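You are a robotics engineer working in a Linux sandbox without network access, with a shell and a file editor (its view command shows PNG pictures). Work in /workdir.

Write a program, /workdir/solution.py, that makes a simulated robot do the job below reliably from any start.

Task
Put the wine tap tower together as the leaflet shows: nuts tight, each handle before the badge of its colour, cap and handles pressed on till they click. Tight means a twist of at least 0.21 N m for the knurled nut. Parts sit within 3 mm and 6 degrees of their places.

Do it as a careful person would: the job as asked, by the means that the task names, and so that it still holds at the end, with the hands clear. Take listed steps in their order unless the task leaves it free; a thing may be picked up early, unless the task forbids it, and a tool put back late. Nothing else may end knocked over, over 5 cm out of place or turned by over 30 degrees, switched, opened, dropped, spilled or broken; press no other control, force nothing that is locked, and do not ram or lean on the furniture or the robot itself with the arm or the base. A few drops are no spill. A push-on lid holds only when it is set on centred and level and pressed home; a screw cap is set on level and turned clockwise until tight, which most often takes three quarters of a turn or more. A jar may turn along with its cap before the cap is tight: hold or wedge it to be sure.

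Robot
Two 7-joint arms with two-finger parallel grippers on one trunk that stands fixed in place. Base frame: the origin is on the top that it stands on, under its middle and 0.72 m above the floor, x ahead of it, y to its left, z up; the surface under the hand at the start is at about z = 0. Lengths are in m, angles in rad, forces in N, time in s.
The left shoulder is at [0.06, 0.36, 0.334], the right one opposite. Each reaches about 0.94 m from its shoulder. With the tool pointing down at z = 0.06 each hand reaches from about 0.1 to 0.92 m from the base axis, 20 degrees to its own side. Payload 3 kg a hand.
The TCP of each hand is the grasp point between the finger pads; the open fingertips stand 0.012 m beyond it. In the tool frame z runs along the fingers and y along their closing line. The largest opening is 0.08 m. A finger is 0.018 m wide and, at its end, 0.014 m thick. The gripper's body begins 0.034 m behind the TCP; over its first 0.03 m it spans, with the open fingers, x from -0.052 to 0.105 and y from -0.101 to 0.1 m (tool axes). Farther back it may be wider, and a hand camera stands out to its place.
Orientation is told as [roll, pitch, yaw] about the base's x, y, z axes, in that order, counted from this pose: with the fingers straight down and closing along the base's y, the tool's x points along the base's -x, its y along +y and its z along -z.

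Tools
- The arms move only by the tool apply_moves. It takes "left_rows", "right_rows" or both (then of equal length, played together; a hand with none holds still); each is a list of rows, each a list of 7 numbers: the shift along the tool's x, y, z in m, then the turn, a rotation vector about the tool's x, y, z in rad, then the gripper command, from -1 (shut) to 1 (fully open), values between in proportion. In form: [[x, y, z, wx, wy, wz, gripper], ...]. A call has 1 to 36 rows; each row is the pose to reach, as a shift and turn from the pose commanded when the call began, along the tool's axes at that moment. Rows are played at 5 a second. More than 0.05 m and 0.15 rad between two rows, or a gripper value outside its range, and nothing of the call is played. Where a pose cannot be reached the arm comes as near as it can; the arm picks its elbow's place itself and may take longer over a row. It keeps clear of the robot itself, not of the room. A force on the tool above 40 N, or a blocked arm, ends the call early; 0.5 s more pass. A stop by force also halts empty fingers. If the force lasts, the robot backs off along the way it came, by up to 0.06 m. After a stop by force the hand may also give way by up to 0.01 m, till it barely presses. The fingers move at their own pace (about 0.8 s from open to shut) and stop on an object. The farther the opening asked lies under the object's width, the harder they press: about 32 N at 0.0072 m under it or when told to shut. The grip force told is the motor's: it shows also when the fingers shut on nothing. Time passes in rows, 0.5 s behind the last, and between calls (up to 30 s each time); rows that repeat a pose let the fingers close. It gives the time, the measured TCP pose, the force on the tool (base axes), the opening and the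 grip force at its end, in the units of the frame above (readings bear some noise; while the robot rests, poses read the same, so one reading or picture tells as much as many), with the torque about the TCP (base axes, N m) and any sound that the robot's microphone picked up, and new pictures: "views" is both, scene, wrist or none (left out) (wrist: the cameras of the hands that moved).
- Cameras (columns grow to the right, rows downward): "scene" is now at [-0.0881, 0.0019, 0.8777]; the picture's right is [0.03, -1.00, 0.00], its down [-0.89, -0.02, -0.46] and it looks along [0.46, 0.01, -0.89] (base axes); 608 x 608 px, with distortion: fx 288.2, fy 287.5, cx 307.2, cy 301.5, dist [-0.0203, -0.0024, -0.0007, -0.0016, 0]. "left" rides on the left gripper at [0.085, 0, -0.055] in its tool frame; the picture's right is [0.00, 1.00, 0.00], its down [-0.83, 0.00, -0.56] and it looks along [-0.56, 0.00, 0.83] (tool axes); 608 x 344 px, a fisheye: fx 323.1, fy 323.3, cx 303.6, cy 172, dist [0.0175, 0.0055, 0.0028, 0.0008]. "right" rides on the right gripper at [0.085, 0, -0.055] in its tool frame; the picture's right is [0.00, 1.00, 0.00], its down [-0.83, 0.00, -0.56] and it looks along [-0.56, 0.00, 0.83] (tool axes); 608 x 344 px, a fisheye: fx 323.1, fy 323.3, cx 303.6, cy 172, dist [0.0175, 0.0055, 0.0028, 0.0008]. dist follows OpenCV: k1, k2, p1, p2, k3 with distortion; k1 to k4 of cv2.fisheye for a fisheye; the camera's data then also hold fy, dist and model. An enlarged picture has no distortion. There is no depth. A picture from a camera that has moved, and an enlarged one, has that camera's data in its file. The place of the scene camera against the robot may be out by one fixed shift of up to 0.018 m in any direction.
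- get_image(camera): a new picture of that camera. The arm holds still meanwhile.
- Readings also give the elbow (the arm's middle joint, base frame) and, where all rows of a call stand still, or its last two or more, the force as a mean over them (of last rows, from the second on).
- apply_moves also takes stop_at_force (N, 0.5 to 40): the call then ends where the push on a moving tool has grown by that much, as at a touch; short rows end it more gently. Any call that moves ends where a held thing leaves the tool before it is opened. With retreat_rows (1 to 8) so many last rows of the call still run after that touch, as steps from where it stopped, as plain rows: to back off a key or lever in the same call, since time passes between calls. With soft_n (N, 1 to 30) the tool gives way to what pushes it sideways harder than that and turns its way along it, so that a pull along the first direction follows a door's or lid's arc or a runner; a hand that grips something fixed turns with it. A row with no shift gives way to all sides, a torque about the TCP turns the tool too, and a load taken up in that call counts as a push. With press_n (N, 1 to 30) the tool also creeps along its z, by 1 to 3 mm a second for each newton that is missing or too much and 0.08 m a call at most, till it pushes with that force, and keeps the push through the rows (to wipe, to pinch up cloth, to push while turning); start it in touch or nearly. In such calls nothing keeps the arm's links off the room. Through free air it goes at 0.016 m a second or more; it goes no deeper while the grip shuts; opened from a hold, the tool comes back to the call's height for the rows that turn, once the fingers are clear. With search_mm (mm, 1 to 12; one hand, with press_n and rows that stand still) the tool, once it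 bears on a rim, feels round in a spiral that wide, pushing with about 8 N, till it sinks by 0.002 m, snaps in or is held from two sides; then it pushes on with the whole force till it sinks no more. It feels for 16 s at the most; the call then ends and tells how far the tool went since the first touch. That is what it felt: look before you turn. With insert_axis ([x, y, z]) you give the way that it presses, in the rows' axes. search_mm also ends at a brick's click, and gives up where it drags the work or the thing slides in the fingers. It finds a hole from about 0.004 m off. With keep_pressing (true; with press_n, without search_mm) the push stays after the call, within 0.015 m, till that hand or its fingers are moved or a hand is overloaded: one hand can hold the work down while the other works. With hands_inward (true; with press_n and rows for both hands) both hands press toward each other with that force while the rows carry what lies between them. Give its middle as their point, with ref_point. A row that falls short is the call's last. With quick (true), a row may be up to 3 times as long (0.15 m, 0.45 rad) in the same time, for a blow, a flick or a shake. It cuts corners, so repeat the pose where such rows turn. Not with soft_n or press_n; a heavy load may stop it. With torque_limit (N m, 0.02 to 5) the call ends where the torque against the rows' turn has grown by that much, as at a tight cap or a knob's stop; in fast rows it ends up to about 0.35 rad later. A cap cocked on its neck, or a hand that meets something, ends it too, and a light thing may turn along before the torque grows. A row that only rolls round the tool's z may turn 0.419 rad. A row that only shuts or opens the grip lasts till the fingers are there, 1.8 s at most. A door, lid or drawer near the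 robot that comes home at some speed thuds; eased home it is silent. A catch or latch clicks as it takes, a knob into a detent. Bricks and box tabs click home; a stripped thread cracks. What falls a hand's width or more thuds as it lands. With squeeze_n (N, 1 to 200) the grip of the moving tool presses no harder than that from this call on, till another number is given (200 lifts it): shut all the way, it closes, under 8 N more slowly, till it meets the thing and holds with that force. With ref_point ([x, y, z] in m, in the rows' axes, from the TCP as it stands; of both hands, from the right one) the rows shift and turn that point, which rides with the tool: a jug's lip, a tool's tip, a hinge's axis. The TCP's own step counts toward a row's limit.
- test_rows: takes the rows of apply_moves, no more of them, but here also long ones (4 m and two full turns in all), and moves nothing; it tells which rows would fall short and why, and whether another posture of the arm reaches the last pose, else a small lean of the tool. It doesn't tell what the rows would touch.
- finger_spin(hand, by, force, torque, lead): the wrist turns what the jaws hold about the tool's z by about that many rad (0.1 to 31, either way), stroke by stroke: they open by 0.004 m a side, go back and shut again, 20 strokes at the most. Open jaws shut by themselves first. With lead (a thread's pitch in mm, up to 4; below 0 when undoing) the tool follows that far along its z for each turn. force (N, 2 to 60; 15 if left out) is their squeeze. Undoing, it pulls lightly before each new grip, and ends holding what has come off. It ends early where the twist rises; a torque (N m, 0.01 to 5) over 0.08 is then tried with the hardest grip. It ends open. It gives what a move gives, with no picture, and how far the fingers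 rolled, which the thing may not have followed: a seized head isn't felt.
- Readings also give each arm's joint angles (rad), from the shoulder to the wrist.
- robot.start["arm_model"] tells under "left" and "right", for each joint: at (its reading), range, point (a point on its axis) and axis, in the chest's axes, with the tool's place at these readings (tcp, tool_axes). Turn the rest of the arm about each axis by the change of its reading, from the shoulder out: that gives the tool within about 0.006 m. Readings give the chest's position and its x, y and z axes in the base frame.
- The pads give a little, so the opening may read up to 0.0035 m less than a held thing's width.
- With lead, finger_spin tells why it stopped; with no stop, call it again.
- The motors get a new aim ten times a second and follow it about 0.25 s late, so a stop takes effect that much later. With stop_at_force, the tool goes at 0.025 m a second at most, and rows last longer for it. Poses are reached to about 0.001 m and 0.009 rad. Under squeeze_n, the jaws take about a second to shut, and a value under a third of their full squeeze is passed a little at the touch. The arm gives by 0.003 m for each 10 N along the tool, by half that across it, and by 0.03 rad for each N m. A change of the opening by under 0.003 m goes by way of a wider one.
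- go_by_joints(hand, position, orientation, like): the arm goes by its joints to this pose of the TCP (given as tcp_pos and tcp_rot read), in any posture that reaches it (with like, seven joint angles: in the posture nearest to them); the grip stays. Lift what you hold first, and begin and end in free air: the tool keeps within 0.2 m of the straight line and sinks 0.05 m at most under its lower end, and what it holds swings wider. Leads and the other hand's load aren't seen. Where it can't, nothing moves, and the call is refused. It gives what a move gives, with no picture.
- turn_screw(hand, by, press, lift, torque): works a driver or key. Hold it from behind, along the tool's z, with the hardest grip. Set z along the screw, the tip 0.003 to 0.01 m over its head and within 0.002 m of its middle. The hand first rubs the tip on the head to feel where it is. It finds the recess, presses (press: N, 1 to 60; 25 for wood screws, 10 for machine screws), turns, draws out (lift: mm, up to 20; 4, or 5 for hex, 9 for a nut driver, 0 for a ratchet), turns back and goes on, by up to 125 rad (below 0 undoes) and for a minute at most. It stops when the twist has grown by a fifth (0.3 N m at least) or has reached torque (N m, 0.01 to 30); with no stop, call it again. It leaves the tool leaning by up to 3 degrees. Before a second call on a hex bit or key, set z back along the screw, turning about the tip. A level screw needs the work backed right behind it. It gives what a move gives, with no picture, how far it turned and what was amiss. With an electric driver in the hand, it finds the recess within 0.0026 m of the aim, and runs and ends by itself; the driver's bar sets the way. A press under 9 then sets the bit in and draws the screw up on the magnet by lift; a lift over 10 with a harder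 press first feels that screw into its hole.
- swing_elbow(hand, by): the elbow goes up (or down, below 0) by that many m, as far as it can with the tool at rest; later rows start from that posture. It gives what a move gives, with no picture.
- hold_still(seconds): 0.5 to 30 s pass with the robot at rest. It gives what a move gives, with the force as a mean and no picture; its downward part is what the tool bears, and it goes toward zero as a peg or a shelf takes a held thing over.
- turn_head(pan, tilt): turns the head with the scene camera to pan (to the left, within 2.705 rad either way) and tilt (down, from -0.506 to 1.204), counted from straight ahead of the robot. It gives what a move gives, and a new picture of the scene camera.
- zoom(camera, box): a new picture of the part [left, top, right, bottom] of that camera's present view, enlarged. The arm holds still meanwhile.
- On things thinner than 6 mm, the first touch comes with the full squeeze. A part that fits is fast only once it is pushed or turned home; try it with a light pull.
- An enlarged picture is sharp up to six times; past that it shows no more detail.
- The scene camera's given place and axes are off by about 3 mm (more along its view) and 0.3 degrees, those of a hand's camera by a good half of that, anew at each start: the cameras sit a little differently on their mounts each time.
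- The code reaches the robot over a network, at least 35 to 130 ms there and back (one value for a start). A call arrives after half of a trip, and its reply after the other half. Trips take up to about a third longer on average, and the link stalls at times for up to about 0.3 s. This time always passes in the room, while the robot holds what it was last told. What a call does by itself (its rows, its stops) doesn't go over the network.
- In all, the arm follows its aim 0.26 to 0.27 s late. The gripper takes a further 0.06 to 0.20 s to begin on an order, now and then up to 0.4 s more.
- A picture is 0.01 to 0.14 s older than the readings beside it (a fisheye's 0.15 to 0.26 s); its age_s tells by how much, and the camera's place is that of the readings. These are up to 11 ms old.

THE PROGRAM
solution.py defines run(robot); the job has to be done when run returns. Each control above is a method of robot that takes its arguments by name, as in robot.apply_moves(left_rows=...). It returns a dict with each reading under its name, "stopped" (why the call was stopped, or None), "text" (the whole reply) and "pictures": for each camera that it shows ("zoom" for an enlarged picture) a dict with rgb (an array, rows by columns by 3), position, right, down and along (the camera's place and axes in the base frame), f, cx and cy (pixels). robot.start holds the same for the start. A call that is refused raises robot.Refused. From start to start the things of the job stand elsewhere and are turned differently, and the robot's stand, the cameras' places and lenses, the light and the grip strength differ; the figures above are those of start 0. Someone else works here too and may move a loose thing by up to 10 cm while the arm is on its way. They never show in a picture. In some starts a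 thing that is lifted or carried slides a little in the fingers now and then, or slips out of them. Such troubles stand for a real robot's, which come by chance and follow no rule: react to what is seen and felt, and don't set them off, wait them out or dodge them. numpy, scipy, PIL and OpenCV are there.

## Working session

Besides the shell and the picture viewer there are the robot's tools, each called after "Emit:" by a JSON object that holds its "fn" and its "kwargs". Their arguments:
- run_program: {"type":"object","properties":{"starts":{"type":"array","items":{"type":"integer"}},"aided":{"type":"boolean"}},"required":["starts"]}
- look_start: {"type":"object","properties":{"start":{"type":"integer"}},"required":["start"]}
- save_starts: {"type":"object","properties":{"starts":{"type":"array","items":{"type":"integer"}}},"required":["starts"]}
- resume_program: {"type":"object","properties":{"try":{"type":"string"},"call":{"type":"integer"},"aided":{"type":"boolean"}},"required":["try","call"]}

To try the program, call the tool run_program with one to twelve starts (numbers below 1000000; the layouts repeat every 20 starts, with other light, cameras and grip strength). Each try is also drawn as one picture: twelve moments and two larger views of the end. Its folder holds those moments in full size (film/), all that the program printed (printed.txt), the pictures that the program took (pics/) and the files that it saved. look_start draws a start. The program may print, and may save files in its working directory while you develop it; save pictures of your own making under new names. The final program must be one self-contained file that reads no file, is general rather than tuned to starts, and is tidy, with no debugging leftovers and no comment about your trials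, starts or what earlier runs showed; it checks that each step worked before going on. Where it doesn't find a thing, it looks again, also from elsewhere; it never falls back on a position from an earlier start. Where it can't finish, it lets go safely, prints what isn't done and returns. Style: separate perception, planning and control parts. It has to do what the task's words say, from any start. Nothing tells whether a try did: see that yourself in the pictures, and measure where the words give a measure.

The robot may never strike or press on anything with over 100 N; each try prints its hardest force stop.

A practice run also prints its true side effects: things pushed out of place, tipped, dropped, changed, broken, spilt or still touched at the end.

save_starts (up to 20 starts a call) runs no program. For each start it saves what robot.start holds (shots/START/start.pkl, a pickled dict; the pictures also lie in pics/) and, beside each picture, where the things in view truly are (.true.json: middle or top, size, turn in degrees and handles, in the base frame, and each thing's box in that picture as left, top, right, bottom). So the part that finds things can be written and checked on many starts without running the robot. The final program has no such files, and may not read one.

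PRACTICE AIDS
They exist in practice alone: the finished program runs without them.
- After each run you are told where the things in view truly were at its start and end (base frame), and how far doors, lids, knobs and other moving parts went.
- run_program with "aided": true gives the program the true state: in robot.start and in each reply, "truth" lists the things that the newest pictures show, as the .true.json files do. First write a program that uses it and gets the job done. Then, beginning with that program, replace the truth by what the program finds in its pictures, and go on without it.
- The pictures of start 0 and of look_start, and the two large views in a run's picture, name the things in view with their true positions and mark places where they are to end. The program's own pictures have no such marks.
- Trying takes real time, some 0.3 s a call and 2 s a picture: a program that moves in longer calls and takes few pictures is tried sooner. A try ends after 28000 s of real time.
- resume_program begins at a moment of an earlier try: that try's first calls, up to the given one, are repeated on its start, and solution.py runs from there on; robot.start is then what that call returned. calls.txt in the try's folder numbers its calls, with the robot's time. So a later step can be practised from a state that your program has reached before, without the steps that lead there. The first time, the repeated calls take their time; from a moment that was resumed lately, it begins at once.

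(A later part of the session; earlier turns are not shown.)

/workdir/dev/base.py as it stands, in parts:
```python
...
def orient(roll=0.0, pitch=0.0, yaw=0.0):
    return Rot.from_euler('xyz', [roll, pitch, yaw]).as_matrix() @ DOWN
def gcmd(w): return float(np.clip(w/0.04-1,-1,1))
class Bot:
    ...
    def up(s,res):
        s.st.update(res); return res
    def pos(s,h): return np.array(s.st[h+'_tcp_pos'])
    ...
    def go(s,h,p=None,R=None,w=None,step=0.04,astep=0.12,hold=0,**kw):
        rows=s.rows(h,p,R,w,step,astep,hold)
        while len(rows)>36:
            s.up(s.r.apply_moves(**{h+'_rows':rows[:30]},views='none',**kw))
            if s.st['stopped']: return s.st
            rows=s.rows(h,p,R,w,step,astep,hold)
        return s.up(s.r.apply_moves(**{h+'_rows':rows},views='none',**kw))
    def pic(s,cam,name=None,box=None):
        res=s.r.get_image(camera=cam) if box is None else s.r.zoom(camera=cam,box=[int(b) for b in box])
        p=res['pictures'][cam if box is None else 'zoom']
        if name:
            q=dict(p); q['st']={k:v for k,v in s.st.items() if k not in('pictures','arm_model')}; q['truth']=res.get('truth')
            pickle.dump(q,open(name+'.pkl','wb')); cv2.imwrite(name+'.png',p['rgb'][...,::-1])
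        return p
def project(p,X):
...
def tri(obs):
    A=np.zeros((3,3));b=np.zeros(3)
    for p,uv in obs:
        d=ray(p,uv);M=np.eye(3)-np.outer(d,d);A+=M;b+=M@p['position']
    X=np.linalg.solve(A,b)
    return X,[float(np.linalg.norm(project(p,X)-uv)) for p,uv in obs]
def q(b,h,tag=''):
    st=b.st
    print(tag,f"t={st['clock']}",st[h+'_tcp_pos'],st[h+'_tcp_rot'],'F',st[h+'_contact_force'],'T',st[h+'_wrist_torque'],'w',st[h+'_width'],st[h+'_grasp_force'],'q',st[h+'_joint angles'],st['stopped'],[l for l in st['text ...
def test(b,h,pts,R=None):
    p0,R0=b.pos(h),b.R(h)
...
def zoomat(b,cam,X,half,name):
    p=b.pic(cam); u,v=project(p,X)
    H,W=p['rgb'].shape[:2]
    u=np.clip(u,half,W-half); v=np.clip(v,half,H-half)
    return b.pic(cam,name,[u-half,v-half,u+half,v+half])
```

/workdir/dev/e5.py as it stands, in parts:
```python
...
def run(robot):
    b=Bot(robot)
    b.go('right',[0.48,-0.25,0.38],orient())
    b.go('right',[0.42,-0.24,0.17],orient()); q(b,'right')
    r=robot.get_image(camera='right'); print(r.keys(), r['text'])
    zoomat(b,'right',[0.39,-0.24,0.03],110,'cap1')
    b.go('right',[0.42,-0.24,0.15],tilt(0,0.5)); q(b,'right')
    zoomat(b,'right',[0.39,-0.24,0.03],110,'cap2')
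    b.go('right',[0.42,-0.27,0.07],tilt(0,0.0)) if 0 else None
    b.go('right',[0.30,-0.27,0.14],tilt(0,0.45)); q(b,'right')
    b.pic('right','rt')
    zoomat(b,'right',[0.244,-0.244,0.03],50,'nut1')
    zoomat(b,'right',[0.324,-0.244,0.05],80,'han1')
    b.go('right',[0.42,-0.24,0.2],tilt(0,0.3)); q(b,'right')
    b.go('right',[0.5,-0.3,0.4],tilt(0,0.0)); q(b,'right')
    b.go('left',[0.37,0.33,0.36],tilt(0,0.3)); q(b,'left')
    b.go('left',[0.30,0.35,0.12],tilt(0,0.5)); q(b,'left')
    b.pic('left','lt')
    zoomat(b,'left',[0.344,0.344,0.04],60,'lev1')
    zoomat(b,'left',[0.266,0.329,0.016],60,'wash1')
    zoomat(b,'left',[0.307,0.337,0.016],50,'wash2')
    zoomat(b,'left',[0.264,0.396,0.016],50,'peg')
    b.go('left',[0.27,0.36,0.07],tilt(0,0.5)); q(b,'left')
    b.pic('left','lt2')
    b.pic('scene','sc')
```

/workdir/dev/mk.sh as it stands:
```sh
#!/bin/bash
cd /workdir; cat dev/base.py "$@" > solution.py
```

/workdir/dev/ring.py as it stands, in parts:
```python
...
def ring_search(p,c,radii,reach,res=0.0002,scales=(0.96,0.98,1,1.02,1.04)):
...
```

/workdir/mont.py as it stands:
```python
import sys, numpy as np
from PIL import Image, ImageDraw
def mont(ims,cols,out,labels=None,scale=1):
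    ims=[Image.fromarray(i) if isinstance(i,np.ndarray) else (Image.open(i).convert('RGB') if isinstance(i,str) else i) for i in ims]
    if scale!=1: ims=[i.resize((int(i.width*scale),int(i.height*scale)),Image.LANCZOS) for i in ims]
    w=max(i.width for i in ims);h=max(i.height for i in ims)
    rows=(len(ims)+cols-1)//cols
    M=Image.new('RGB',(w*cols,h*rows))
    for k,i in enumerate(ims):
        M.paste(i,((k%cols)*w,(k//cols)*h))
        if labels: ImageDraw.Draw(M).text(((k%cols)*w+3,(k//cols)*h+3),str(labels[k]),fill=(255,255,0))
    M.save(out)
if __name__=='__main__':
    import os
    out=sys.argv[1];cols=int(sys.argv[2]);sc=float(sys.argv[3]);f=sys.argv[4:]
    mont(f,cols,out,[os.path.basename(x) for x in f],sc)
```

```bash
cd /workdir; cat >> dev/base.py <<'EOF'
def tilt(yaw=0,pitch=0): return orient(0,0,yaw)@Rot.from_rotvec([0,pitch,0]).as_matrix()
def settle(b,h,p,R,tol=0.0004,n=8,w=None):
    p=np.array(p,float)
    b.go(h,p,R,w=w,hold=1)
    for i in range(n):
        e=p-b.pos(h)
        if np.hypot(*e[:2])<tol and abs(e[2])<0.001: break
        b.go(h,p,R)
    return i
def rel(b,h,d,n=1,hold=0,w=None,**kw):
    if w is not None: b.grip[h]=gcmd(w)
    d=b.R(h).T@np.array(d,float)
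    rows=[[*map(float,d*k/n),0,0,0,b.grip[h]] for k in range(1,n+1)]
    return b.up(b.r.apply_moves(**{h+'_rows':rows+[rows[-1]]*hold},views='none',**kw))
def grip(b,h,w,**kw): return rel(b,h,[0,0,0],w=w,**kw)
EOF
cat > dev/e6.py <<'EOF'
def run(robot):
    b=Bot(robot);h='right'
    b.go('left',[0.50,0.38,0.45],orient())
    b.go(h,[0.48,-0.25,0.38],orient())
    C=np.array([0.404,-0.252,0.044]);O=[]
    for yaw,pitch in[(0,0.0),(1.5,0.0),(-1.5,0.0)]:
        R=tilt(yaw,pitch)
        b.go(h,C-R[:,2]*0.1,R,hold=3); q(b,h)
        p=zoomat(b,h,C,100,f'cap{len(O)}')
        s,c,sc=ring_search(p,C,(0.0095,),0.008);print(s,c,sc);O.append((p,project(p,c)))
    C,e=tri(O);print(C,e)
    R=tilt()
    settle(b,h,C+[0,0,0.03],R,w=0.034); q(b,h)
    rel(b,h,[0,0,-0.05],10,stop_at_force=3); q(b,h,'touch')
    rel(b,h,[0,0,0.003]); q(b,h)
    grip(b,h,0);q(b,h,'grip')
    zoomat(b,h,b.pos(h),150,'g1')
    rel(b,h,[0,0,0.03],3); q(b,h)
    b.go(h,[0.42,-0.25,0.30],R); q(b,h)
    zoomat(b,h,b.pos(h),150,'g2')
    zoomat(b,'scene',b.pos(h),30,'g3')
    settle(b,h,[0.434,0.05,0.29],R); q(b,h)
    zoomat(b,h,b.pos(h),150,'g4')
    rel(b,h,[0,0,-0.05],20,stop_at_force=4); q(b,h,'touch')
    zoomat(b,h,b.pos(h),150,'g5')
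    for f in (5,10,15,20,25,30):
        rel(b,h,[0,0,0],hold=6,press_n=f); q(b,h,f'press{f}')
    zoomat(b,h,b.pos(h),150,'g6')
EOF
dev/mk.sh dev/ring.py dev/e6.py
```

```text
(no output)
```

Emit:
{"fn": "run_program", "kwargs": {"starts": [5], "aided": true}}

```text
start 5: the program ran to its end; ended at 52 s after 42 calls; force stops 0; side effects: tap crown is still touched; picture: runs/009_start5/film.png
truly, at the start (base frame, m): brass lever middle [0.344, 0.448, 0.038], turned -90.0 degrees; nylon washer middle [0.307, 0.436, 0.012], turned -120.0 degrees; brass lever middle [0.344, 0.396, 0.038], turned -90.0 degrees; nylon washer middle [0.307, 0.337, 0.012], turned -97.0 degrees; brass lever middle [0.344, 0.344, 0.038], turned -90.0 degrees; nylon washer middle [0.266, 0.329, 0.016], turned -87.0 degrees; brass lever middle [0.344, 0.292, 0.038], turned -90.0 degrees; nylon washer middle [0.264, 0.292, 0.02], turned -90.0 degrees; knurled nut middle [0.257, -0.196, 0.019], turned -89.0 degrees; green handle middle [0.324, -0.296, 0.048], turned -90.0 degrees; knurled nut middle [0.244, -0.244, 0.019], turned -90.0 degrees; yellow handle middle [0.324, -0.192, 0.048], turned -90.0 degrees; knurled nut middle [0.249, -0.297, 0.019], turned -94.0 degrees; pink handle middle [0.324, -0.348, 0.048], turned -90.0 degrees; knurled nut middle [0.257, -0.358, 0.019], turned -84.0 degrees; red handle middle [0.324, -0.244, 0.048], turned -90.0 degrees
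truly, at the end (base frame, m): brass lever middle [0.344, 0.448, 0.038], turned -90.0 degrees; nylon washer middle [0.307, 0.436, 0.012], turned -120.0 degrees; brass lever middle [0.344, 0.396, 0.038], turned -90.0 degrees; nylon washer middle [0.307, 0.337, 0.012], turned -97.0 degrees; brass lever middle [0.344, 0.344, 0.038], turned -90.0 degrees; nylon washer middle [0.266, 0.329, 0.016], turned -87.0 degrees; brass lever middle [0.344, 0.292, 0.038], turned -90.0 degrees; nylon washer middle [0.264, 0.292, 0.02], turned -90.0 degrees; knurled nut middle [0.257, -0.196, 0.019], turned -89.0 degrees; green handle middle [0.324, -0.296, 0.048], turned -90.0 degrees; knurled nut middle [0.244, -0.244, 0.019], turned -90.0 degrees; yellow handle middle [0.324, -0.192, 0.048], turned -90.0 degrees; knurled nut middle [0.249, -0.297, 0.019], turned -94.0 degrees; pink handle middle [0.324, -0.348, 0.048], turned -90.0 degrees; knurled nut middle [0.257, -0.358, 0.019], turned -84.0 degrees; red handle middle [0.324, -0.244, 0.048], turned -90.0 degrees
anded pose now lies on the row's line, as far along as the tool got"]
 t=25.3 [0.4006, -0.2486, 0.0433] [-0.002, -0.002, 0.0] F [-0.5, -0.9, -0.5] T [0.0, 0.03, 0.03] w 0.034 0.0 q [0.127, 0.227, 0.12, 2.813, -0.271, 0.106, 0.513] None []
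grip t=26.3 [0.4008, -0.2486, 0.0443] [0.0, -0.002, 0.0] F [0.0, -0.2, -0.1] T [0.03, 0.0, 0.01] w 0.0236 26.2 q [0.122, 0.223, 0.127, 2.815, -0.265, 0.108, 0.51] None []
 t=27.9 [0.4008, -0.249, 0.0744] [0.0, -0.002, 0.0] F [0.1, 0.8, -0.4] T [-0.02, -0.03, -0.02] w 0.0236 25.7 q [0.035, 0.098, 0.25, 2.843, -0.124, 0.204, 0.401] None []
 t=29.7 [0.4212, -0.2507, 0.2997] [0.0, 0.002, -0.002] F [0.9, -0.4, -1.5] T [0.01, -0.01, -0.01] w 0.0236 25.7 q [0.058, -0.501, 0.23, 2.646, 0.133, 0.991, 0.188] None []
 t=35.3 [0.4337, 0.05, 0.2894] [0.0, 0.002, 0.007] F [-0.6, 0.1, -1.2] T [0.0, 0.0, 0.02] w 0.0236 26.0 q [0.223, 0.079, 0.618, 2.101, -0.054, 0.977, 0.862] None []
touch t=39.0 [0.4333, 0.0498, 0.2582] [0.0, 0.002, 0.009] F [-1.0, -0.1, -1.3] T [0.01, 0.01, 0.03] w 0.0236 25.9 q [0.234, 0.126, 0.611, 2.138, -0.089, 0.904, 0.887] stopped in row 14 (right hand): the force on the tool changed by as much as was asked; the commanded pose now lies on the row's line, as far along as the tool got ["stopped in row 14 (right hand): the force on the tool changed by as much as was asked; the commanded pose now lies on the row's line, as far along as the tool got"]
press5 t=41.3 [0.4334, 0.0498, 0.2578] [0.0, 0.002, 0.009] F [-4.2, 1.7, 3.8] T [0.02, 0.02, 0.02] w 0.0236 26.4 q [0.234, 0.127, 0.609, 2.14, -0.091, 0.901, 0.888] None []
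press10 t=43.4 [0.4334, 0.0499, 0.2577] [0.002, -0.002, 0.009] F [-3.1, 0.3, 10.0] T [-0.02, 0.01, -0.01] w 0.0236 26.1 q [0.234, 0.126, 0.609, 2.142, -0.093, 0.897, 0.888] None []
press15 t=45.4 [0.433, 0.0499, 0.2563] [0.0, -0.004, 0.009] F [-8.0, -1.8, 15.6] T [-0.02, 0.04, 0.02] w 0.0236 26.3 q [0.236, 0.127, 0.609, 2.143, -0.094, 0.894, 0.892] None ['heard: snap']
press20 t=47.5 [0.4334, 0.0501, 0.2552] [0.002, -0.005, 0.009] F [-4.9, -2.6, 19.1] T [0.0, 0.0, -0.02] w 0.0234 25.7 q [0.236, 0.129, 0.607, 2.145, -0.098, 0.888, 0.892] None []
press25 t=49.5 [0.4334, 0.0501, 0.2551] [0.002, -0.007, 0.009] F [-6.4, -4.1, 23.7] T [-0.04, 0.02, 0.03] w 0.0234 25.4 q [0.236, 0.129, 0.607, 2.147, -0.098, 0.887, 0.894] None []
press30 t=51.6 [0.4334, 0.0501, 0.2551] [0.003, -0.009, 0.009] F [-8.4, -4.9, 28.8] T [-0.06, 0.01, -0.02] w 0.0234 25.3 q [0.237, 0.127, 0.607, 2.149, -0.099, 0.883, 0.894] None []
```

```bash
cd /workdir/runs/009_start5; head -10 printed.txt | cut -c1-220; python3 ../../mont.py /tmp/m.png 4 0.6 cap0.png cap1.png g[1-6].png
```

```text
 t=5.1 [0.4035, -0.2523, 0.146] [0.0, 0.0, 0.0] F [0.4, 0.0, 0.6] T [-0.02, 0.02, 0.01] w 0.0802 0.1 q [0.18, -0.175, 0.134, 2.852, 0.052, 0.464, 0.267] None []
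0.9728731 [ 0.40333 -0.25027  0.044  ] 1.02
 t=9.7 [0.4052, -0.2534, 0.1426] [0.004, 0.002, 1.499] F [0.3, -0.1, 0.1] T [0.01, 0.03, 0.0] w 0.0802 0.2 q [0.349, -0.159, -0.054, 2.847, -0.019, 0.457, -1.187] None []
0.92659736 [ 0.40173 -0.24807  0.044  ] 1
 t=16.4 [0.4039, -0.252, 0.1436] [0.007, -0.003, -1.5] F [0.2, -0.3, -0.2] T [-0.01, -0.02, -0.01] w 0.0802 0.0 q [-0.005, -0.175, 0.342, 2.854, 0.12, 0.452, 1.721] None []
0.8852325 [ 0.40193 -0.25207  0.044  ] 1
[ 0.40168693 -0.25021551  0.0473451 ] [0.9634677558600341, 0.7936614859684676, 0.7382200665379609]
 t=22.0 [0.4017, -0.2506, 0.0766] [-0.002, -0.002, 0.0] F [0.1, 0.1, 0.0] T [0.0, -0.03, -0.01] w 0.034 0.0 q [0.035, 0.089, 0.248, 2.843, -0.11, 0.213, 0.387] None []
touch t=24.4 [0.4017, -0.2486, 0.0416] [-0.002, -0.002, 0.0] F [-0.8, 0.0, 0.4] T [0.0, -0.01, 0.02] w 0.034 0.2 q [0.134, 0.236, 0.112, 2.808, -0.276, 0.103, 0.518] stopped in row 9 (right hand): the force on the tool c
 t=25.3 [0.4006, -0.2486, 0.0433] [-0.002, -0.002, 0.0] F [-0.5, -0.9, -0.5] T [0.0, 0.03, 0.03] w 0.034 0.0 q [0.127, 0.227, 0.12, 2.813, -0.271, 0.106, 0.513] None []
```

View /tmp/m.png

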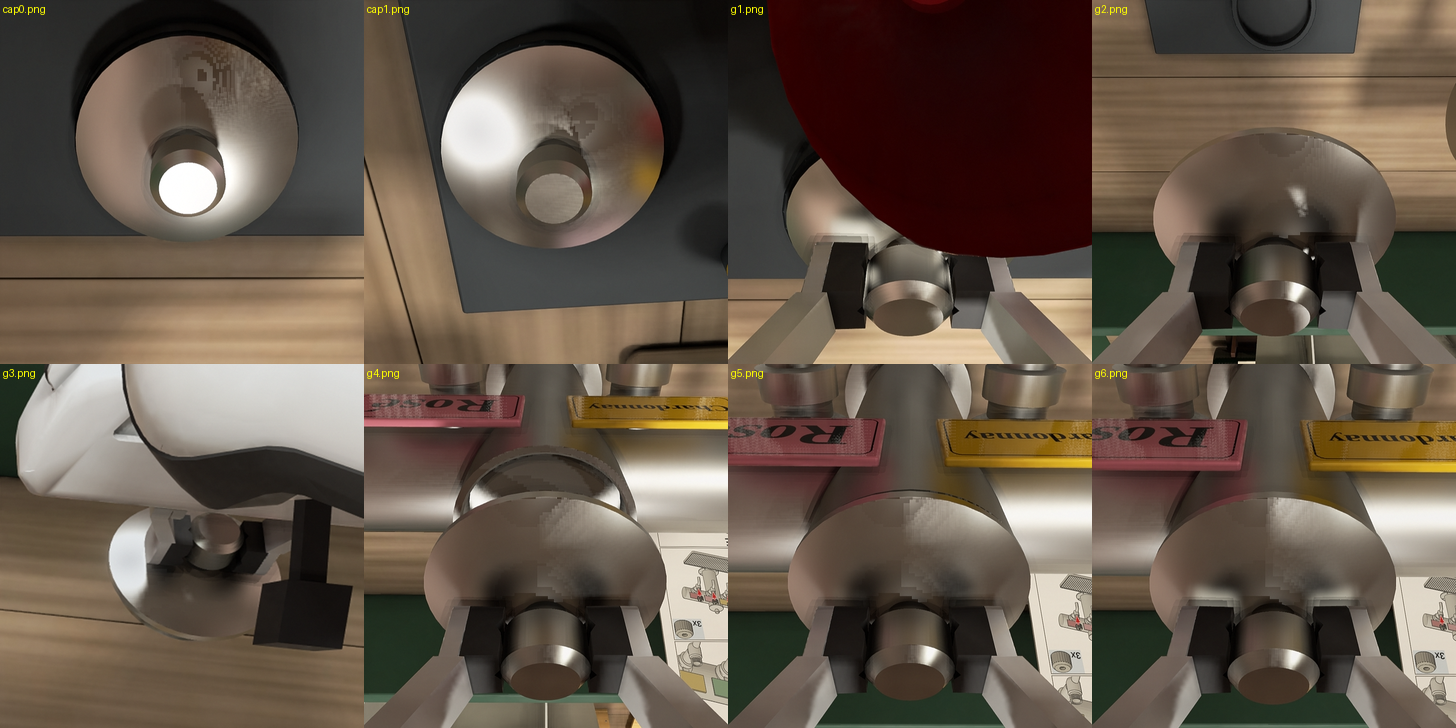

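```bash
cd /workdir; python3 - <<'EOF'
import re
s=open('dev/base.py').read()
s=s.replace("""st[h+'_joint angles'],st['stopped'],[l for l in st['text'].split('\\n') if not l.startswith(('left_','right_','chest','head','clock','left joints','right joints'))])""",
"""st[h+'_joint angles'],[l[:150] if not l.startswith('stopped in row') else l[:70] for l in st['text'].split('\\n') if not l.startswith(('left_','right_','chest','head','clock','left joints','right joints'))])""")
s=s.replace("""print(tag,f"t={st['clock']}",st[h+'_tcp_pos'],st[h+'_tcp_rot'],'F',st[h+'_contact_force'],'T',st[h+'_wrist_torque'],'w',st[h+'_width'],st[h+'_grasp_force'],'q',st[h+'_joint angles'],""","""print(tag,st[h+'_tcp_pos'],st[h+'_tcp_rot'],'F',st[h+'_contact_force'],'T',st[h+'_wrist_torque'][2],'w',st[h+'_width'],st[h+'_grasp_force'],""")
open('dev/base.py','w').write(s)
EOF
cat > dev/e7.py <<'EOF'
def run(robot):
    b=Bot(robot);h='left'
    b.go('right',[0.55,-0.35,0.45],orient())
    R=tilt(0,0.3)
    b.go(h,[0.37,0.33,0.36],R)
    settle(b,h,[0.344,0.344,0.09],R,w=0.024); q(b,h)
    settle(b,h,[0.344,0.344,0.056],R); q(b,h)
    grip(b,h,0);q(b,h,'grip')
    G=b.pos(h)-[0.344,0.344,0.067]
    rel(b,h,[0,0,0.04],4); q(b,h)
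    b.go(h,[0.35,0.33,0.30],R)
    zoomat(b,h,b.pos(h)-[0,0,0.018],110,'g1')
    T=np.array([0.334,0.182,0.205])
    settle(b,h,T+[G[0],0,0.059+0.005+G[2]],R); q(b,h)
    zoomat(b,h,b.pos(h)-[0,0,0.025],110,'g2')
    rel(b,h,[0,0,-0.04],16,stop_at_force=3); q(b,h,'touch')
    print('tip z',b.pos(h)[2]-G[2])
    zoomat(b,h,b.pos(h)-[0,0,0.025],110,'g3')
    for f in (4,8):
        rel(b,h,[0,0,0],hold=4,press_n=f,insert_axis=(b.R(h).T@[0,0,-1]).tolist()); q(b,h,f'press{f}')
    rel(b,h,[0,0,0.002])
    grip(b,h,0.03);q(b,h)
    rel(b,h,[0,0,0.05],4); q(b,h)
    b.go(h,b.pos(h),R,hold=2)
    zoomat(b,h,T+[0,0,0.02],70,'g4')
    R=tilt(0,0.45)
    b.go(h,[0.33,0.32,0.30],R)
    W=np.array([0.264,0.292,0.02])
    settle(b,h,W+[0,0,0.04],R,w=0.03); q(b,h)
    settle(b,h,W+[0,0,0.008],R); q(b,h)
    grip(b,h,0);q(b,h,'grip')
    G=b.pos(h)-W
    rel(b,h,[0,0,0.03],4); q(b,h)
    b.go(h,[0.28,0.31,0.12],R)
    b.go(h,[0.33,0.31,0.30],R)
    zoomat(b,h,b.pos(h)-G,70,'g5')
    settle(b,h,T+[G[0],0,0.037+0.008+G[2]],R); q(b,h)
    zoomat(b,h,b.pos(h)-G,70,'g6')
    rel(b,h,[0,0,-0.05],20,stop_at_force=3); q(b,h,'touch')
    print('washer z',b.pos(h)[2]-G[2])
    zoomat(b,h,b.pos(h)-G,110,'g7')
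    for f in (4,8):
        rel(b,h,[0,0,0],hold=4,press_n=f,insert_axis=(b.R(h).T@[0,0,-1]).tolist()); q(b,h,f'press{f}')
    rel(b,h,[0,0,0.002])
    grip(b,h,0.036);q(b,h)
    rel(b,h,[0,0,0.07],4); q(b,h)
    b.go(h,b.pos(h),tilt(),hold=2)
    zoomat(b,h,T+[0,0,0.02],70,'g8')
EOF
dev/mk.sh dev/ring.py dev/e7.py
```

```text
(no output)
```

Emit:
{"fn": "run_program", "kwargs": {"starts": [5], "aided": true}}

```text
start 5: the program ran to its end; ended at 69 s after 66 calls; force stops 4, the hardest at 45 N; side effects: none; picture: runs/010_start5/film.png
truly, at the start (base frame, m): brass lever middle [0.344, 0.448, 0.038], turned -90.0 degrees; nylon washer middle [0.307, 0.436, 0.012], turned -120.0 degrees; brass lever middle [0.344, 0.396, 0.038], turned -90.0 degrees; nylon washer middle [0.307, 0.337, 0.012], turned -97.0 degrees; brass lever middle [0.344, 0.344, 0.038], turned -90.0 degrees; nylon washer middle [0.266, 0.329, 0.016], turned -87.0 degrees; brass lever middle [0.344, 0.292, 0.038], turned -90.0 degrees; nylon washer middle [0.264, 0.292, 0.02], turned -90.0 degrees; knurled nut middle [0.257, -0.196, 0.019], turned -89.0 degrees; green handle middle [0.324, -0.296, 0.048], turned -90.0 degrees; knurled nut middle [0.244, -0.244, 0.019], turned -90.0 degrees; yellow handle middle [0.324, -0.192, 0.048], turned -90.0 degrees; knurled nut middle [0.249, -0.297, 0.019], turned -94.0 degrees; pink handle middle [0.324, -0.348, 0.048], turned -90.0 degrees; knurled nut middle [0.257, -0.358, 0.019], turned -84.0 degrees; red handle middle [0.324, -0.244, 0.048], turned -90.0 degrees
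truly, at the end (base frame, m): brass lever middle [0.344, 0.448, 0.038], turned -90.0 degrees; nylon washer middle [0.307, 0.436, 0.012], turned -120.0 degrees; brass lever middle [0.344, 0.396, 0.038], turned -90.0 degrees; nylon washer middle [0.307, 0.337, 0.012], turned -97.0 degrees; brass lever middle [0.334, 0.182, 0.212], turned -90.0 degrees; nylon washer middle [0.269, 0.329, 0.018], turned 178.0 degrees; brass lever middle [0.344, 0.292, 0.038], turned -90.0 degrees; nylon washer middle [0.334, 0.181, 0.208], turned -89.0 degrees; knurled nut middle [0.257, -0.196, 0.019], turned -89.0 degrees; green handle middle [0.324, -0.296, 0.048], turned -90.0 degrees; knurled nut middle [0.244, -0.244, 0.019], turned -90.0 degrees; yellow handle middle [0.324, -0.192, 0.048], turned -90.0 degrees; knurled nut middle [0.249, -0.297, 0.019], turned -94.0 degrees; pink handle middle [0.324, -0.348, 0.048], turned -90.0 degrees; knurled nut middle [0.257, -0.358, 0.019], turned -84.0 degrees; red handle middle [0.324, -0.244, 0.048], turned -90.0 degrees
 [0.3442, 0.3441, 0.0894] [0.0, 0.3, -0.003] F [0.7, 0.2, -1.0] T -0.02 w 0.0242 0.1 []
 [0.344, 0.3441, 0.056] [0.0, 0.303, 0.0] F [-0.3, -1.1, -0.1] T -0.01 w 0.0242 0.0 []
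grip [0.344, 0.3442, 0.056] [0.0, 0.303, 0.0] F [0.1, -0.2, 0.1] T 0.0 w 0.0078 26.1 []
 [0.343, 0.345, 0.0969] [0.0, 0.303, 0.0] F [0.1, -0.2, -1.3] T -0.01 w 0.0078 26.2 []
 [0.3339, 0.1817, 0.2578] [0.0, 0.295, 0.0] F [-0.5, -0.7, -0.3] T -0.03 w 0.0078 26.2 []
touch [0.3332, 0.1814, 0.23] [0.0, 0.295, 0.0] F [0.0, 0.3, 0.8] T -0.01 w 0.0078 26.5 ['stopped in row 13 (left hand): the force on the tool changed by as muc']
tip z 0.24100000000000002
press4 [0.333, 0.1815, 0.23] [0.0, 0.293, 0.002] F [2.0, 1.0, 3.5] T 0.0 w 0.0078 26.3 []
press8 [0.3333, 0.1813, 0.2299] [0.002, 0.297, 0.0] F [-1.7, 2.0, 8.6] T 0.04 w 0.0078 26.4 []
 [0.3331, 0.1814, 0.23] [0.0, 0.295, 0.0] F [0.3, -0.4, 0.0] T -0.01 w 0.03 0.2 []
 [0.3325, 0.1811, 0.2794] [0.0, 0.293, 0.0] F [-0.5, 0.0, 1.0] T -0.01 w 0.03 0.0 []
 [0.2641, 0.2922, 0.0606] [-0.009, 0.449, -0.007] F [0.1, 5.1, -1.1] T 0.23 w 0.03 0.0 []
 [0.2644, 0.2925, 0.0275] [-0.007, 0.452, -0.002] F [0.4, 0.5, 0.5] T -0.03 w 0.0307 0.0 ['stops so far: 3, the hardest at 45 N']
grip [0.2644, 0.2924, 0.028] [0.0, 0.447, -0.007] F [0.4, 0.9, 0.8] T -0.01 w 0.0196 25.8 ['stops so far: 3, the hardest at 45 N']
 [0.2635, 0.2928, 0.0469] [-0.002, 0.448, -0.004] F [0.8, -0.5, 0.1] T -0.04 w 0.0196 26.1 ['stops so far: 4, the hardest at 45 N', 'stopped in row 4 (left hand): the force on the tool passed its limit a']
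 [0.3345, 0.1822, 0.2586] [-0.001, 0.45, 0.005] F [-1.1, 0.0, -0.1] T 0.0 w 0.0196 26.1 ['stops so far: 4, the hardest at 45 N']
touch [0.3342, 0.1813, 0.219] [0.0, 0.45, 0.005] F [0.4, -0.4, -0.2] T 0.0 w 0.0196 25.8 ['stops so far: 4, the hardest at 45 N', 'stopped in row 18 (left hand): the force on the tool changed by as muc']
washer z 0.211
press4 [0.3343, 0.1813, 0.219] [0.0, 0.45, 0.005] F [-0.2, 1.3, 3.7] T 0.02 w 0.0196 25.9 ['stops so far: 4, the hardest at 45 N']
press8 [0.3345, 0.1812, 0.2189] [0.002, 0.45, 0.007] F [-1.7, 0.4, 6.9] T 0.04 w 0.0196 25.5 ['stops so far: 4, the hardest at 45 N']
 [0.3341, 0.1825, 0.2187] [-0.002, 0.45, 0.005] F [0.1, -0.1, 0.8] T 0.0 w 0.0355 0.0 ['stops so far: 4, the hardest at 45 N']
 [0.3341, 0.183, 0.2871] [-0.002, 0.448, 0.005] F [0.6, 0.0, 0.2] T 0.0 w 0.0355 0.1 ['stops so far: 4, the hardest at 45 N']
```

```bash
cd /workdir/runs/010_start5; python3 ../../mont.py /tmp/m.png 4 0.6 g[1-8].png; cat calls.txt | tr '\n' ';' | sed 's/apply_moves/m/g; s/get_image/i/g'
```

```text
1 1.7 s m;2 3.3 s m;3 5.5 s m;4 6.4 s m;5 7.2 s m;6 8.3 s m;7 9.1 s m;8 9.9 s m;9 10.8 s m;10 12.1 s m;11 13.5 s m;12 15.3 s m;13 15.4 s i;14 15.6 s zoom;15 17.2 s m;16 18.1 s m;17 18.9 s m;18 19.8 s m;19 20.6 s m;20 21.5 s m;21 21.6 s i;22 21.7 s zoom;23 25.1 s m;24 25.2 s i;25 25.3 s zoom;26 27.0 s m;27 28.6 s m;28 29.5 s m;29 31.2 s m;30 32.6 s m;31 33.9 s m;32 34.0 s i;33 34.1 s zoom;34 35.6 s m;35 37.8 s m;36 38.8 s m;37 39.6 s m;38 40.5 s m;39 41.6 s m;40 42.5 s m;41 43.5 s m;42 44.4 s m;43 45.2 s m;44 46.1 s m;45 47.4 s m;46 48.3 s m;47 49.5 s m;48 50.9 s m;49 51.9 s m;50 53.6 s m;51 53.7 s i;52 53.8 s zoom;53 55.5 s m;54 55.6 s i;55 55.7 s zoom;56 60.0 s m;57 60.1 s i;58 60.2 s zoom;59 61.9 s m;60 63.6 s m;61 64.4 s m;62 65.4 s m;63 66.9 s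 m;64 68.7 s m;65 68.8 s i;66 69.0 s zoom;
```

View /tmp/m.png

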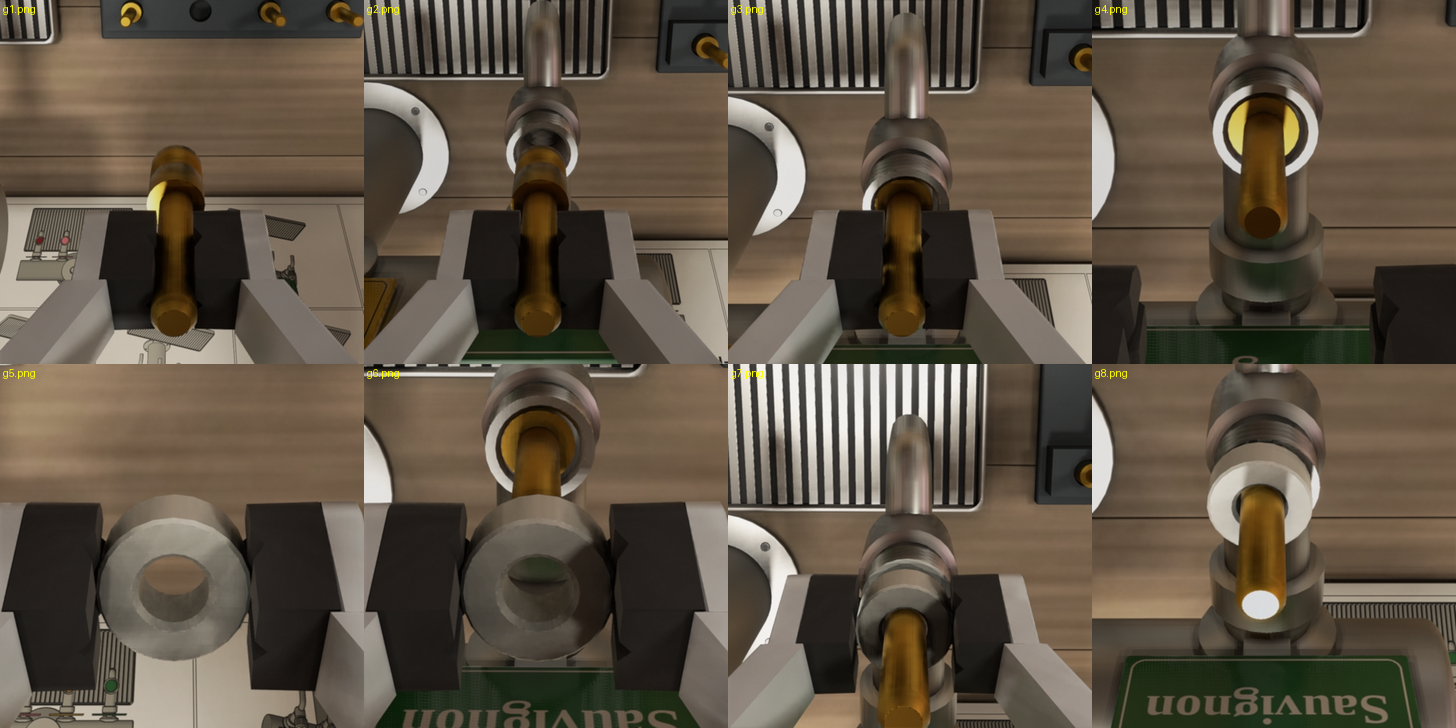

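```bash
cd /workdir; cat > dev/e8.py <<'EOF'
def run(robot):
    b=Bot(robot);h='left'
    T=np.array([0.334,0.182,0.205])
    R=tilt()
    b.go(h,[0.33,0.18,0.36],R,w=0.046)
    b.go(h,[0.24,-0.25,0.36],R);q(b,h)
    b.go(h,[0.22,-0.26,0.12],tilt(1.2,-0.7),hold=2);q(b,h)
    b.pic(h,'side')
    zoomat(b,h,[0.33,-0.082,0.17],100,'side2')
    b.go(h,[0.24,-0.25,0.12],R);q(b,h)
    N=np.array([0.244,-0.244,0.03])
    settle(b,h,N+[0,0,0.02],R); q(b,h)
    b.pic('scene','sc')
    settle(b,h,N+[0,0,-0.003],R); q(b,h)
    grip(b,h,0);q(b,h,'grip')
    G=b.pos(h)-N
    b.go(h,[0.24,-0.25,0.36],R);q(b,h)
    b.go(h,[0.33,0.18,0.36],R)
    zoomat(b,h,b.pos(h)-G,100,'g1')
    settle(b,h,T+[G[0],0,0.036+0.022+0.004+G[2]],R); q(b,h)
    zoomat(b,h,b.pos(h)-G,100,'g2')
    rel(b,h,[0,0,-0.06],24,stop_at_force=3); q(b,h,'touch')
    print('nut top z',b.pos(h)[2]-G[2])
    zoomat(b,h,b.pos(h)-G,110,'g3')
    for f in (4,8):
        rel(b,h,[0,0,0],hold=4,press_n=f); q(b,h,f'press{f}')
EOF
dev/mk.sh dev/ring.py dev/e8.py
```

```text
(no output)
```

Emit:
{"fn": "resume_program", "kwargs": {"try": "010_start5", "call": 64, "aided": true}}

```text
start 5: the program ran to its end; ended at 113 s after 47 calls; force stops 2, the hardest at 81 N; side effects: none; picture: runs/011_start5/film.png
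truly, at the start (base frame, m): brass lever middle [0.344, 0.448, 0.038], turned -90.0 degrees; nylon washer middle [0.307, 0.436, 0.012], turned -120.0 degrees; brass lever middle [0.344, 0.396, 0.038], turned -90.0 degrees; nylon washer middle [0.307, 0.337, 0.012], turned -97.0 degrees; brass lever middle [0.344, 0.344, 0.038], turned -90.0 degrees; nylon washer middle [0.266, 0.329, 0.016], turned -87.0 degrees; brass lever middle [0.344, 0.292, 0.038], turned -90.0 degrees; nylon washer middle [0.264, 0.292, 0.02], turned -90.0 degrees; knurled nut middle [0.257, -0.196, 0.019], turned -89.0 degrees; green handle middle [0.324, -0.296, 0.048], turned -90.0 degrees; knurled nut middle [0.244, -0.244, 0.019], turned -90.0 degrees; yellow handle middle [0.324, -0.192, 0.048], turned -90.0 degrees; knurled nut middle [0.249, -0.297, 0.019], turned -94.0 degrees; pink handle middle [0.324, -0.348, 0.048], turned -90.0 degrees; knurled nut middle [0.257, -0.358, 0.019], turned -84.0 degrees; red handle middle [0.324, -0.244, 0.048], turned -90.0 degrees
truly, at the end (base frame, m): brass lever middle [0.344, 0.448, 0.038], turned -90.0 degrees; nylon washer middle [0.307, 0.436, 0.012], turned -120.0 degrees; brass lever middle [0.344, 0.396, 0.038], turned -90.0 degrees; nylon washer middle [0.307, 0.337, 0.012], turned -97.0 degrees; brass lever middle [0.334, 0.182, 0.212], turned -90.0 degrees; nylon washer middle [0.268, 0.327, 0.018], turned -165.0 degrees; brass lever middle [0.344, 0.292, 0.038], turned -90.0 degrees; nylon washer middle [0.335, 0.182, 0.208], turned -91.0 degrees; knurled nut middle [0.257, -0.196, 0.019], turned -89.0 degrees; green handle middle [0.324, -0.296, 0.048], turned -90.0 degrees; knurled nut middle [0.244, -0.244, 0.019],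 turned -90.0 degrees; yellow handle middle [0.324, -0.192, 0.048], turned -90.0 degrees; knurled nut middle [0.249, -0.297, 0.019], turned -94.0 degrees; pink handle middle [0.324, -0.348, 0.048], turned -90.0 degrees; knurled nut middle [0.257, -0.358, 0.019], turned -84.0 degrees; red handle middle [0.324, -0.244, 0.048], turned -90.0 degrees
 [0.2416, -0.2514, 0.3561] [0.004, 0.0, 0.003] F [-0.8, -0.2, 0.4] T 0.0 w 0.0457 0.0 ['stops so far: 2, the hardest at 81 N']
 [0.2376, -0.2524, 0.3178] [0.058, -0.108, 0.197] F [-0.1, 0.1, 0.0] T 0.01 w 0.0457 0.1 ['left hand out of reach, approached as far as the arm can: row 3 (row 3: the arm would meet the other arm; short by 0.018 m and 0.105 rad)', 'stops so far: 2, the hardest at 81 N']
 [0.2377, -0.2525, 0.3167] [0.056, -0.106, 0.195] F [-0.1, -0.5, 0.6] T 0.01 w 0.0457 0.0 ['left hand out of reach, approached as far as the arm can: row 1 (row 1: the arm would meet the other arm; short by 0.039 m and 0.052 rad)', 'stops so far: 2, the hardest at 81 N']
 [0.2373, -0.2523, 0.3155] [0.056, -0.106, 0.195] F [-0.4, 0.2, -0.2] T 0.01 w 0.0457 0.1 ['left hand out of reach, approached as far as the arm can: row 1 (row 1: the arm would meet the other arm; short by 0.038 m and 0.035 rad)', 'stops so far: 2, the hardest at 81 N']
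 [0.2373, -0.2523, 0.3155] [0.056, -0.106, 0.195] F [0.3, -0.1, 0.5] T -0.02 w 0.0457 0.1 ['left hand out of reach, approached as far as the arm can: row 1 (row 1: the arm would meet the other arm; short by 0.036 m and 0.035 rad)', 'stops so far: 2, the hardest at 81 N']
grip [0.2373, -0.2523, 0.3155] [0.056, -0.106, 0.195] F [-0.1, -0.1, 0.1] T 0.05 w 0.0002 18.0 ['stops so far: 2, the hardest at 81 N']
 [0.2406, -0.2502, 0.3608] [0.002, -0.002, -0.005] F [0.2, -0.1, 0.0] T 0.0 w 0.0002 17.9 ['stops so far: 2, the hardest at 81 N']
 [0.3266, 0.182, 0.5525] [0.002, 0.002, -0.005] F [0.7, 0.4, -0.7] T 0.02 w 0.0002 18.1 ['stops so far: 2, the hardest at 81 N']
touch [0.3268, 0.1822, 0.4922] [0.002, 0.002, -0.003] F [0.2, 0.2, -0.3] T -0.03 w 0.0002 18.1 ['stops so far: 2, the hardest at 81 N']
nut top z 0.20670000000000005
press4 [0.327, 0.1824, 0.4846] [0.002, 0.002, -0.003] F [0.4, 0.2, -0.7] T -0.02 w 0.0002 17.5 ['stops so far: 2, the hardest at 81 N']
press8 [0.3272, 0.1821, 0.4695] [0.002, 0.002, -0.005] F [-0.1, -0.5, 0.2] T 0.04 w 0.0002 17.7 ['stops so far: 2, the hardest at 81 N']
```

```bash
cd /workdir; cat > dev/e8.py <<'EOF'
def run(robot):
    b=Bot(robot);h='right'
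    b.go(h,[0.45,-0.26,0.38],tilt(0.8,0))
    b.go(h,[0.40,-0.24,0.20],tilt(1.57,-0.7),hold=3);q(b,h)
    b.pic(h,'side')
    zoomat(b,h,[0.36,-0.082,0.18],130,'side2')
    b.go(h,[0.45,-0.3,0.40],tilt(0.8,0))
    b.go(h,[0.40,-0.48,0.72],orient()); q(b,h); print(b.st['right_joint angles'],b.st['right_elbow'])
    h='left'
    R=tilt(0,0.3)
    b.go(h,[0.37,0.33,0.36],R)
    settle(b,h,[0.344,0.344,0.09],R,w=0.024)
    settle(b,h,[0.344,0.344,0.056],R)
    grip(b,h,0)
    G=b.pos(h)-[0.344,0.344,0.067]
    rel(b,h,[0,0,0.04],4)
    b.go(h,[0.35,0.33,0.30],R)
    T=np.array([0.334,0.182,0.205])
    settle(b,h,T+[G[0],0,0.059+0.005+G[2]],R)
    rel(b,h,[0,0,-0.04],16,stop_at_force=3); q(b,h,'touch')
    grip(b,h,0.03)
    rel(b,h,[0,0,0.05],4)
    R=tilt(-0.4,0.45)
    b.go(h,[0.33,0.34,0.30],R)
    W=np.array([0.264,0.292,0.02])
    b.go(h,W+[0,0.04,0.06],R,w=0.027)
    settle(b,h,W+[0,0,0.025],R); q(b,h)
    settle(b,h,W+[0,0,0.009],R); q(b,h)
    grip(b,h,0);q(b,h,'grip')
    G=b.pos(h)-W
    rel(b,h,[0,0,0.02],4,stop_at_force=5); q(b,h)
    b.go(h,[0.28,0.34,0.08],R)
    b.go(h,[0.33,0.33,0.30],R)
    settle(b,h,T+[G[0],0,0.037+0.008+G[2]],R); q(b,h)
    rel(b,h,[0,0,-0.05],20,stop_at_force=3); q(b,h,'touch')
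    grip(b,h,0.036)
    rel(b,h,[0,0,0.07],4); q(b,h)
    R=tilt()
    b.go(h,[0.30,0.18,0.32],R,w=0.046)
    b.go(h,[0.23,-0.25,0.30],R);q(b,h)
    b.go(h,[0.24,-0.25,0.12],R);q(b,h)
    N=np.array([0.244,-0.244,0.03])
    settle(b,h,N+[0,0,0.02],R); q(b,h)
    b.pic('scene','sc')
    settle(b,h,N+[0,0,-0.003],R); q(b,h)
    grip(b,h,0);q(b,h,'grip')
    G=b.pos(h)-N
    b.go(h,[0.23,-0.25,0.30],R);q(b,h)
    b.go(h,[0.30,0.18,0.32],R)
    zoomat(b,h,b.pos(h)-G,100,'g1')
    settle(b,h,T+[G[0],0,0.036+0.022+0.004+G[2]],R); q(b,h)
    zoomat(b,h,b.pos(h)-G,100,'g2')
    rel(b,h,[0,0,-0.06],24,stop_at_force=3); q(b,h,'touch')
    print('nut top z',b.pos(h)[2]-G[2])
    zoomat(b,h,b.pos(h)-G,110,'g3')
    for f in (4,8):
        rel(b,h,[0,0,0],hold=4,press_n=f); q(b,h,f'press{f}')
EOF
dev/mk.sh dev/ring.py dev/e8.py
```

```text
(no output)
```

Emit:
{"fn": "run_program", "kwargs": {"starts": [5], "aided": true}}

```text
start 5: the program ran to its end; ended at 111 s after 98 calls; force stops 0; side effects: none; picture: runs/012_start5/film.png
truly, at the start (base frame, m): brass lever middle [0.344, 0.448, 0.038], turned -90.0 degrees; nylon washer middle [0.307, 0.436, 0.012], turned -120.0 degrees; brass lever middle [0.344, 0.396, 0.038], turned -90.0 degrees; nylon washer middle [0.307, 0.337, 0.012], turned -97.0 degrees; brass lever middle [0.344, 0.344, 0.038], turned -90.0 degrees; nylon washer middle [0.266, 0.329, 0.016], turned -87.0 degrees; brass lever middle [0.344, 0.292, 0.038], turned -90.0 degrees; nylon washer middle [0.264, 0.292, 0.02], turned -90.0 degrees; knurled nut middle [0.257, -0.196, 0.019], turned -89.0 degrees; green handle middle [0.324, -0.296, 0.048], turned -90.0 degrees; knurled nut middle [0.244, -0.244, 0.019], turned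 -90.0 degrees; yellow handle middle [0.324, -0.192, 0.048], turned -90.0 degrees; knurled nut middle [0.249, -0.297, 0.019], turned -94.0 degrees; pink handle middle [0.324, -0.348, 0.048], turned -90.0 degrees; knurled nut middle [0.257, -0.358, 0.019], turned -84.0 degrees; red handle middle [0.324, -0.244, 0.048], turned -90.0 degrees
truly, at the end (base frame, m): brass lever middle [0.344, 0.448, 0.038], turned -90.0 degrees; nylon washer middle [0.307, 0.436, 0.012], turned -120.0 degrees; brass lever middle [0.344, 0.396, 0.038], turned -90.0 degrees; nylon washer middle [0.307, 0.337, 0.012], turned -97.0 degrees; brass lever middle [0.334, 0.182, 0.212], turned -90.0 degrees; nylon washer middle [0.266, 0.329, 0.016], turned -87.0 degrees; brass lever middle [0.344, 0.292, 0.038], turned -90.0 degrees; nylon washer middle [0.08, 0.113, 0.004], turned 129.0 degrees; knurled nut middle [0.257, -0.196, 0.019], turned -89.0 degrees; green handle middle [0.324, -0.296, 0.048], turned -90.0 degrees; knurled nut middle [0.244, -0.244, 0.019], turned -90.0 degrees; yellow handle middle [0.324, -0.192, 0.048], turned -90.0 degrees; knurled nut middle [0.249, -0.297, 0.019], turned -94.0 degrees; pink handle middle [0.324, -0.348, 0.048], turned -90.0 degrees; knurled nut middle [0.257, -0.358, 0.019], turned -84.0 degrees; red handle middle [0.324, -0.244, 0.048], turned -90.0 degrees
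ch [0.334, 0.1818, 0.2295] [-0.002, 0.3, 0.0] F [0.1, -0.4, 0.8] T 0.01 w 0.0078 26.1 ['stopped in row 13 (left hand): the force on the tool changed by as muc']
 [0.2638, 0.292, 0.0452] [-0.005, 0.454, -0.405] F [0.6, -0.4, -0.8] T -0.03 w 0.0266 0.1 []
 [0.2639, 0.2917, 0.0293] [0.0, 0.446, -0.395] F [0.9, 0.3, -0.7] T -0.02 w 0.0266 0.2 []
grip [0.2638, 0.2918, 0.0292] [0.0, 0.446, -0.395] F [-0.2, 0.2, -0.3] T -0.01 w 0.019 25.9 []
 [0.2647, 0.292, 0.0494] [0.0, 0.446, -0.395] F [0.0, -0.3, -0.4] T 0.0 w 0.019 25.7 []
 [0.3333, 0.1822, 0.2586] [0.0, 0.45, -0.396] F [-0.9, 0.7, -0.8] T -0.01 w 0.0192 26.0 []
touch [0.3327, 0.181, 0.2541] [0.0, 0.45, -0.396] F [-0.6, -0.1, -0.3] T 0.03 w 0.0192 26.1 ['stopped in row 4 (left hand): the force on the tool changed by as much']
 [0.3331, 0.1806, 0.3235] [0.0, 0.447, -0.396] F [-1.5, -0.1, -0.7] T -0.01 w 0.0359 0.0 []
 [0.2294, -0.2318, 0.299] [0.004, 0.0, -0.005] F [-0.6, -0.2, -0.4] T -0.02 w 0.0462 0.0 ['left hand out of reach, approached as far as the arm can: row 11 (row 11: the arm would meet the other arm; short by 0.017 m and 0.0 rad)']
 [0.2301, -0.2317, 0.2975] [0.004, 0.0, -0.005] F [0.9, -0.3, 0.4] T -0.01 w 0.0462 0.0 ['left hand out of reach, approached as far as the arm can: row 1 (row 1: the arm would meet the other arm; short by 0.035 m and 0.0 rad)']
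 [0.2301, -0.2317, 0.2977] [0.004, 0.0, -0.005] F [-0.5, 0.0, -0.4] T 0.01 w 0.0462 0.1 ['left hand out of reach, approached as far as the arm can: row 1 (row 1: the arm would meet the other arm; short by 0.035 m and 0.0 rad)']
 [0.2302, -0.2317, 0.2966] [0.004, 0.0, -0.005] F [0.3, 0.0, 0.8] T 0.02 w 0.0462 0.1 ['left hand out of reach, approached as far as the arm can: row 1 (row 1: the arm would meet the other arm; short by 0.039 m and 0.0 rad)']
grip [0.2302, -0.2317, 0.2966] [0.004, 0.0, -0.005] F [-0.5, 0.0, 0.0] T 0.01 w 0.0 19.3 []
 [0.2302, -0.2317, 0.2966] [0.004, 0.0, -0.005] F [-0.3, -0.1, 1.0] T 0.01 w 0.0 18.7 ['left hand out of reach, approached as far as the arm can: row 1 (row 1: the arm would meet the other arm; short by 0.018 m and 0.0 rad)']
 [0.3195, 0.1825, 0.5345] [0.003, 0.0, 0.002] F [-0.2, -0.3, -0.1] T 0.02 w 0.0 19.2 []
touch [0.3198, 0.1827, 0.474] [0.002, 0.0, 0.002] F [-0.2, 0.2, 0.6] T 0.01 w 0.0 19.2 []
nut top z 0.20740000000000003
press4 [0.3202, 0.1827, 0.4668] [0.003, 0.0, 0.002] F [0.2, 0.0, -0.2] T -0.02 w 0.0 19.6 []
press8 [0.3205, 0.183, 0.4511] [0.003, 0.0, 0.002] F [-0.4, 0.4, 0.9] T 0.03 w 0.0 18.6 []
```

```bash
cd /workdir/runs/012_start5; head -4 printed.txt; python3 ../../mont.py /tmp/m.png 3 1 side.png side2.png sc.png
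```

```text
 [0.3996, -0.2393, 0.2] [-0.007, -0.7, 1.562] F [0.0, -0.2, -0.4] T -0.03 w 0.0802 0.0 []
 [0.4021, -0.4787, 0.7175] [0.005, 0.007, 0.009] F [-1.1, -0.3, 0.0] T 0.03 w 0.0802 0.0 []
[-0.033, -0.307, -0.202, 1.34, -0.068, 2.11, -0.271] [0.0381, -0.3774, 0.6585]
touch [0.334, 0.1818, 0.2295] [-0.002, 0.3, 0.0] F [0.1, -0.4, 0.8] T 0.01 w 0.0078 26.1 ['stopped in row 13 (left hand): the force on the tool changed by as muc']
```

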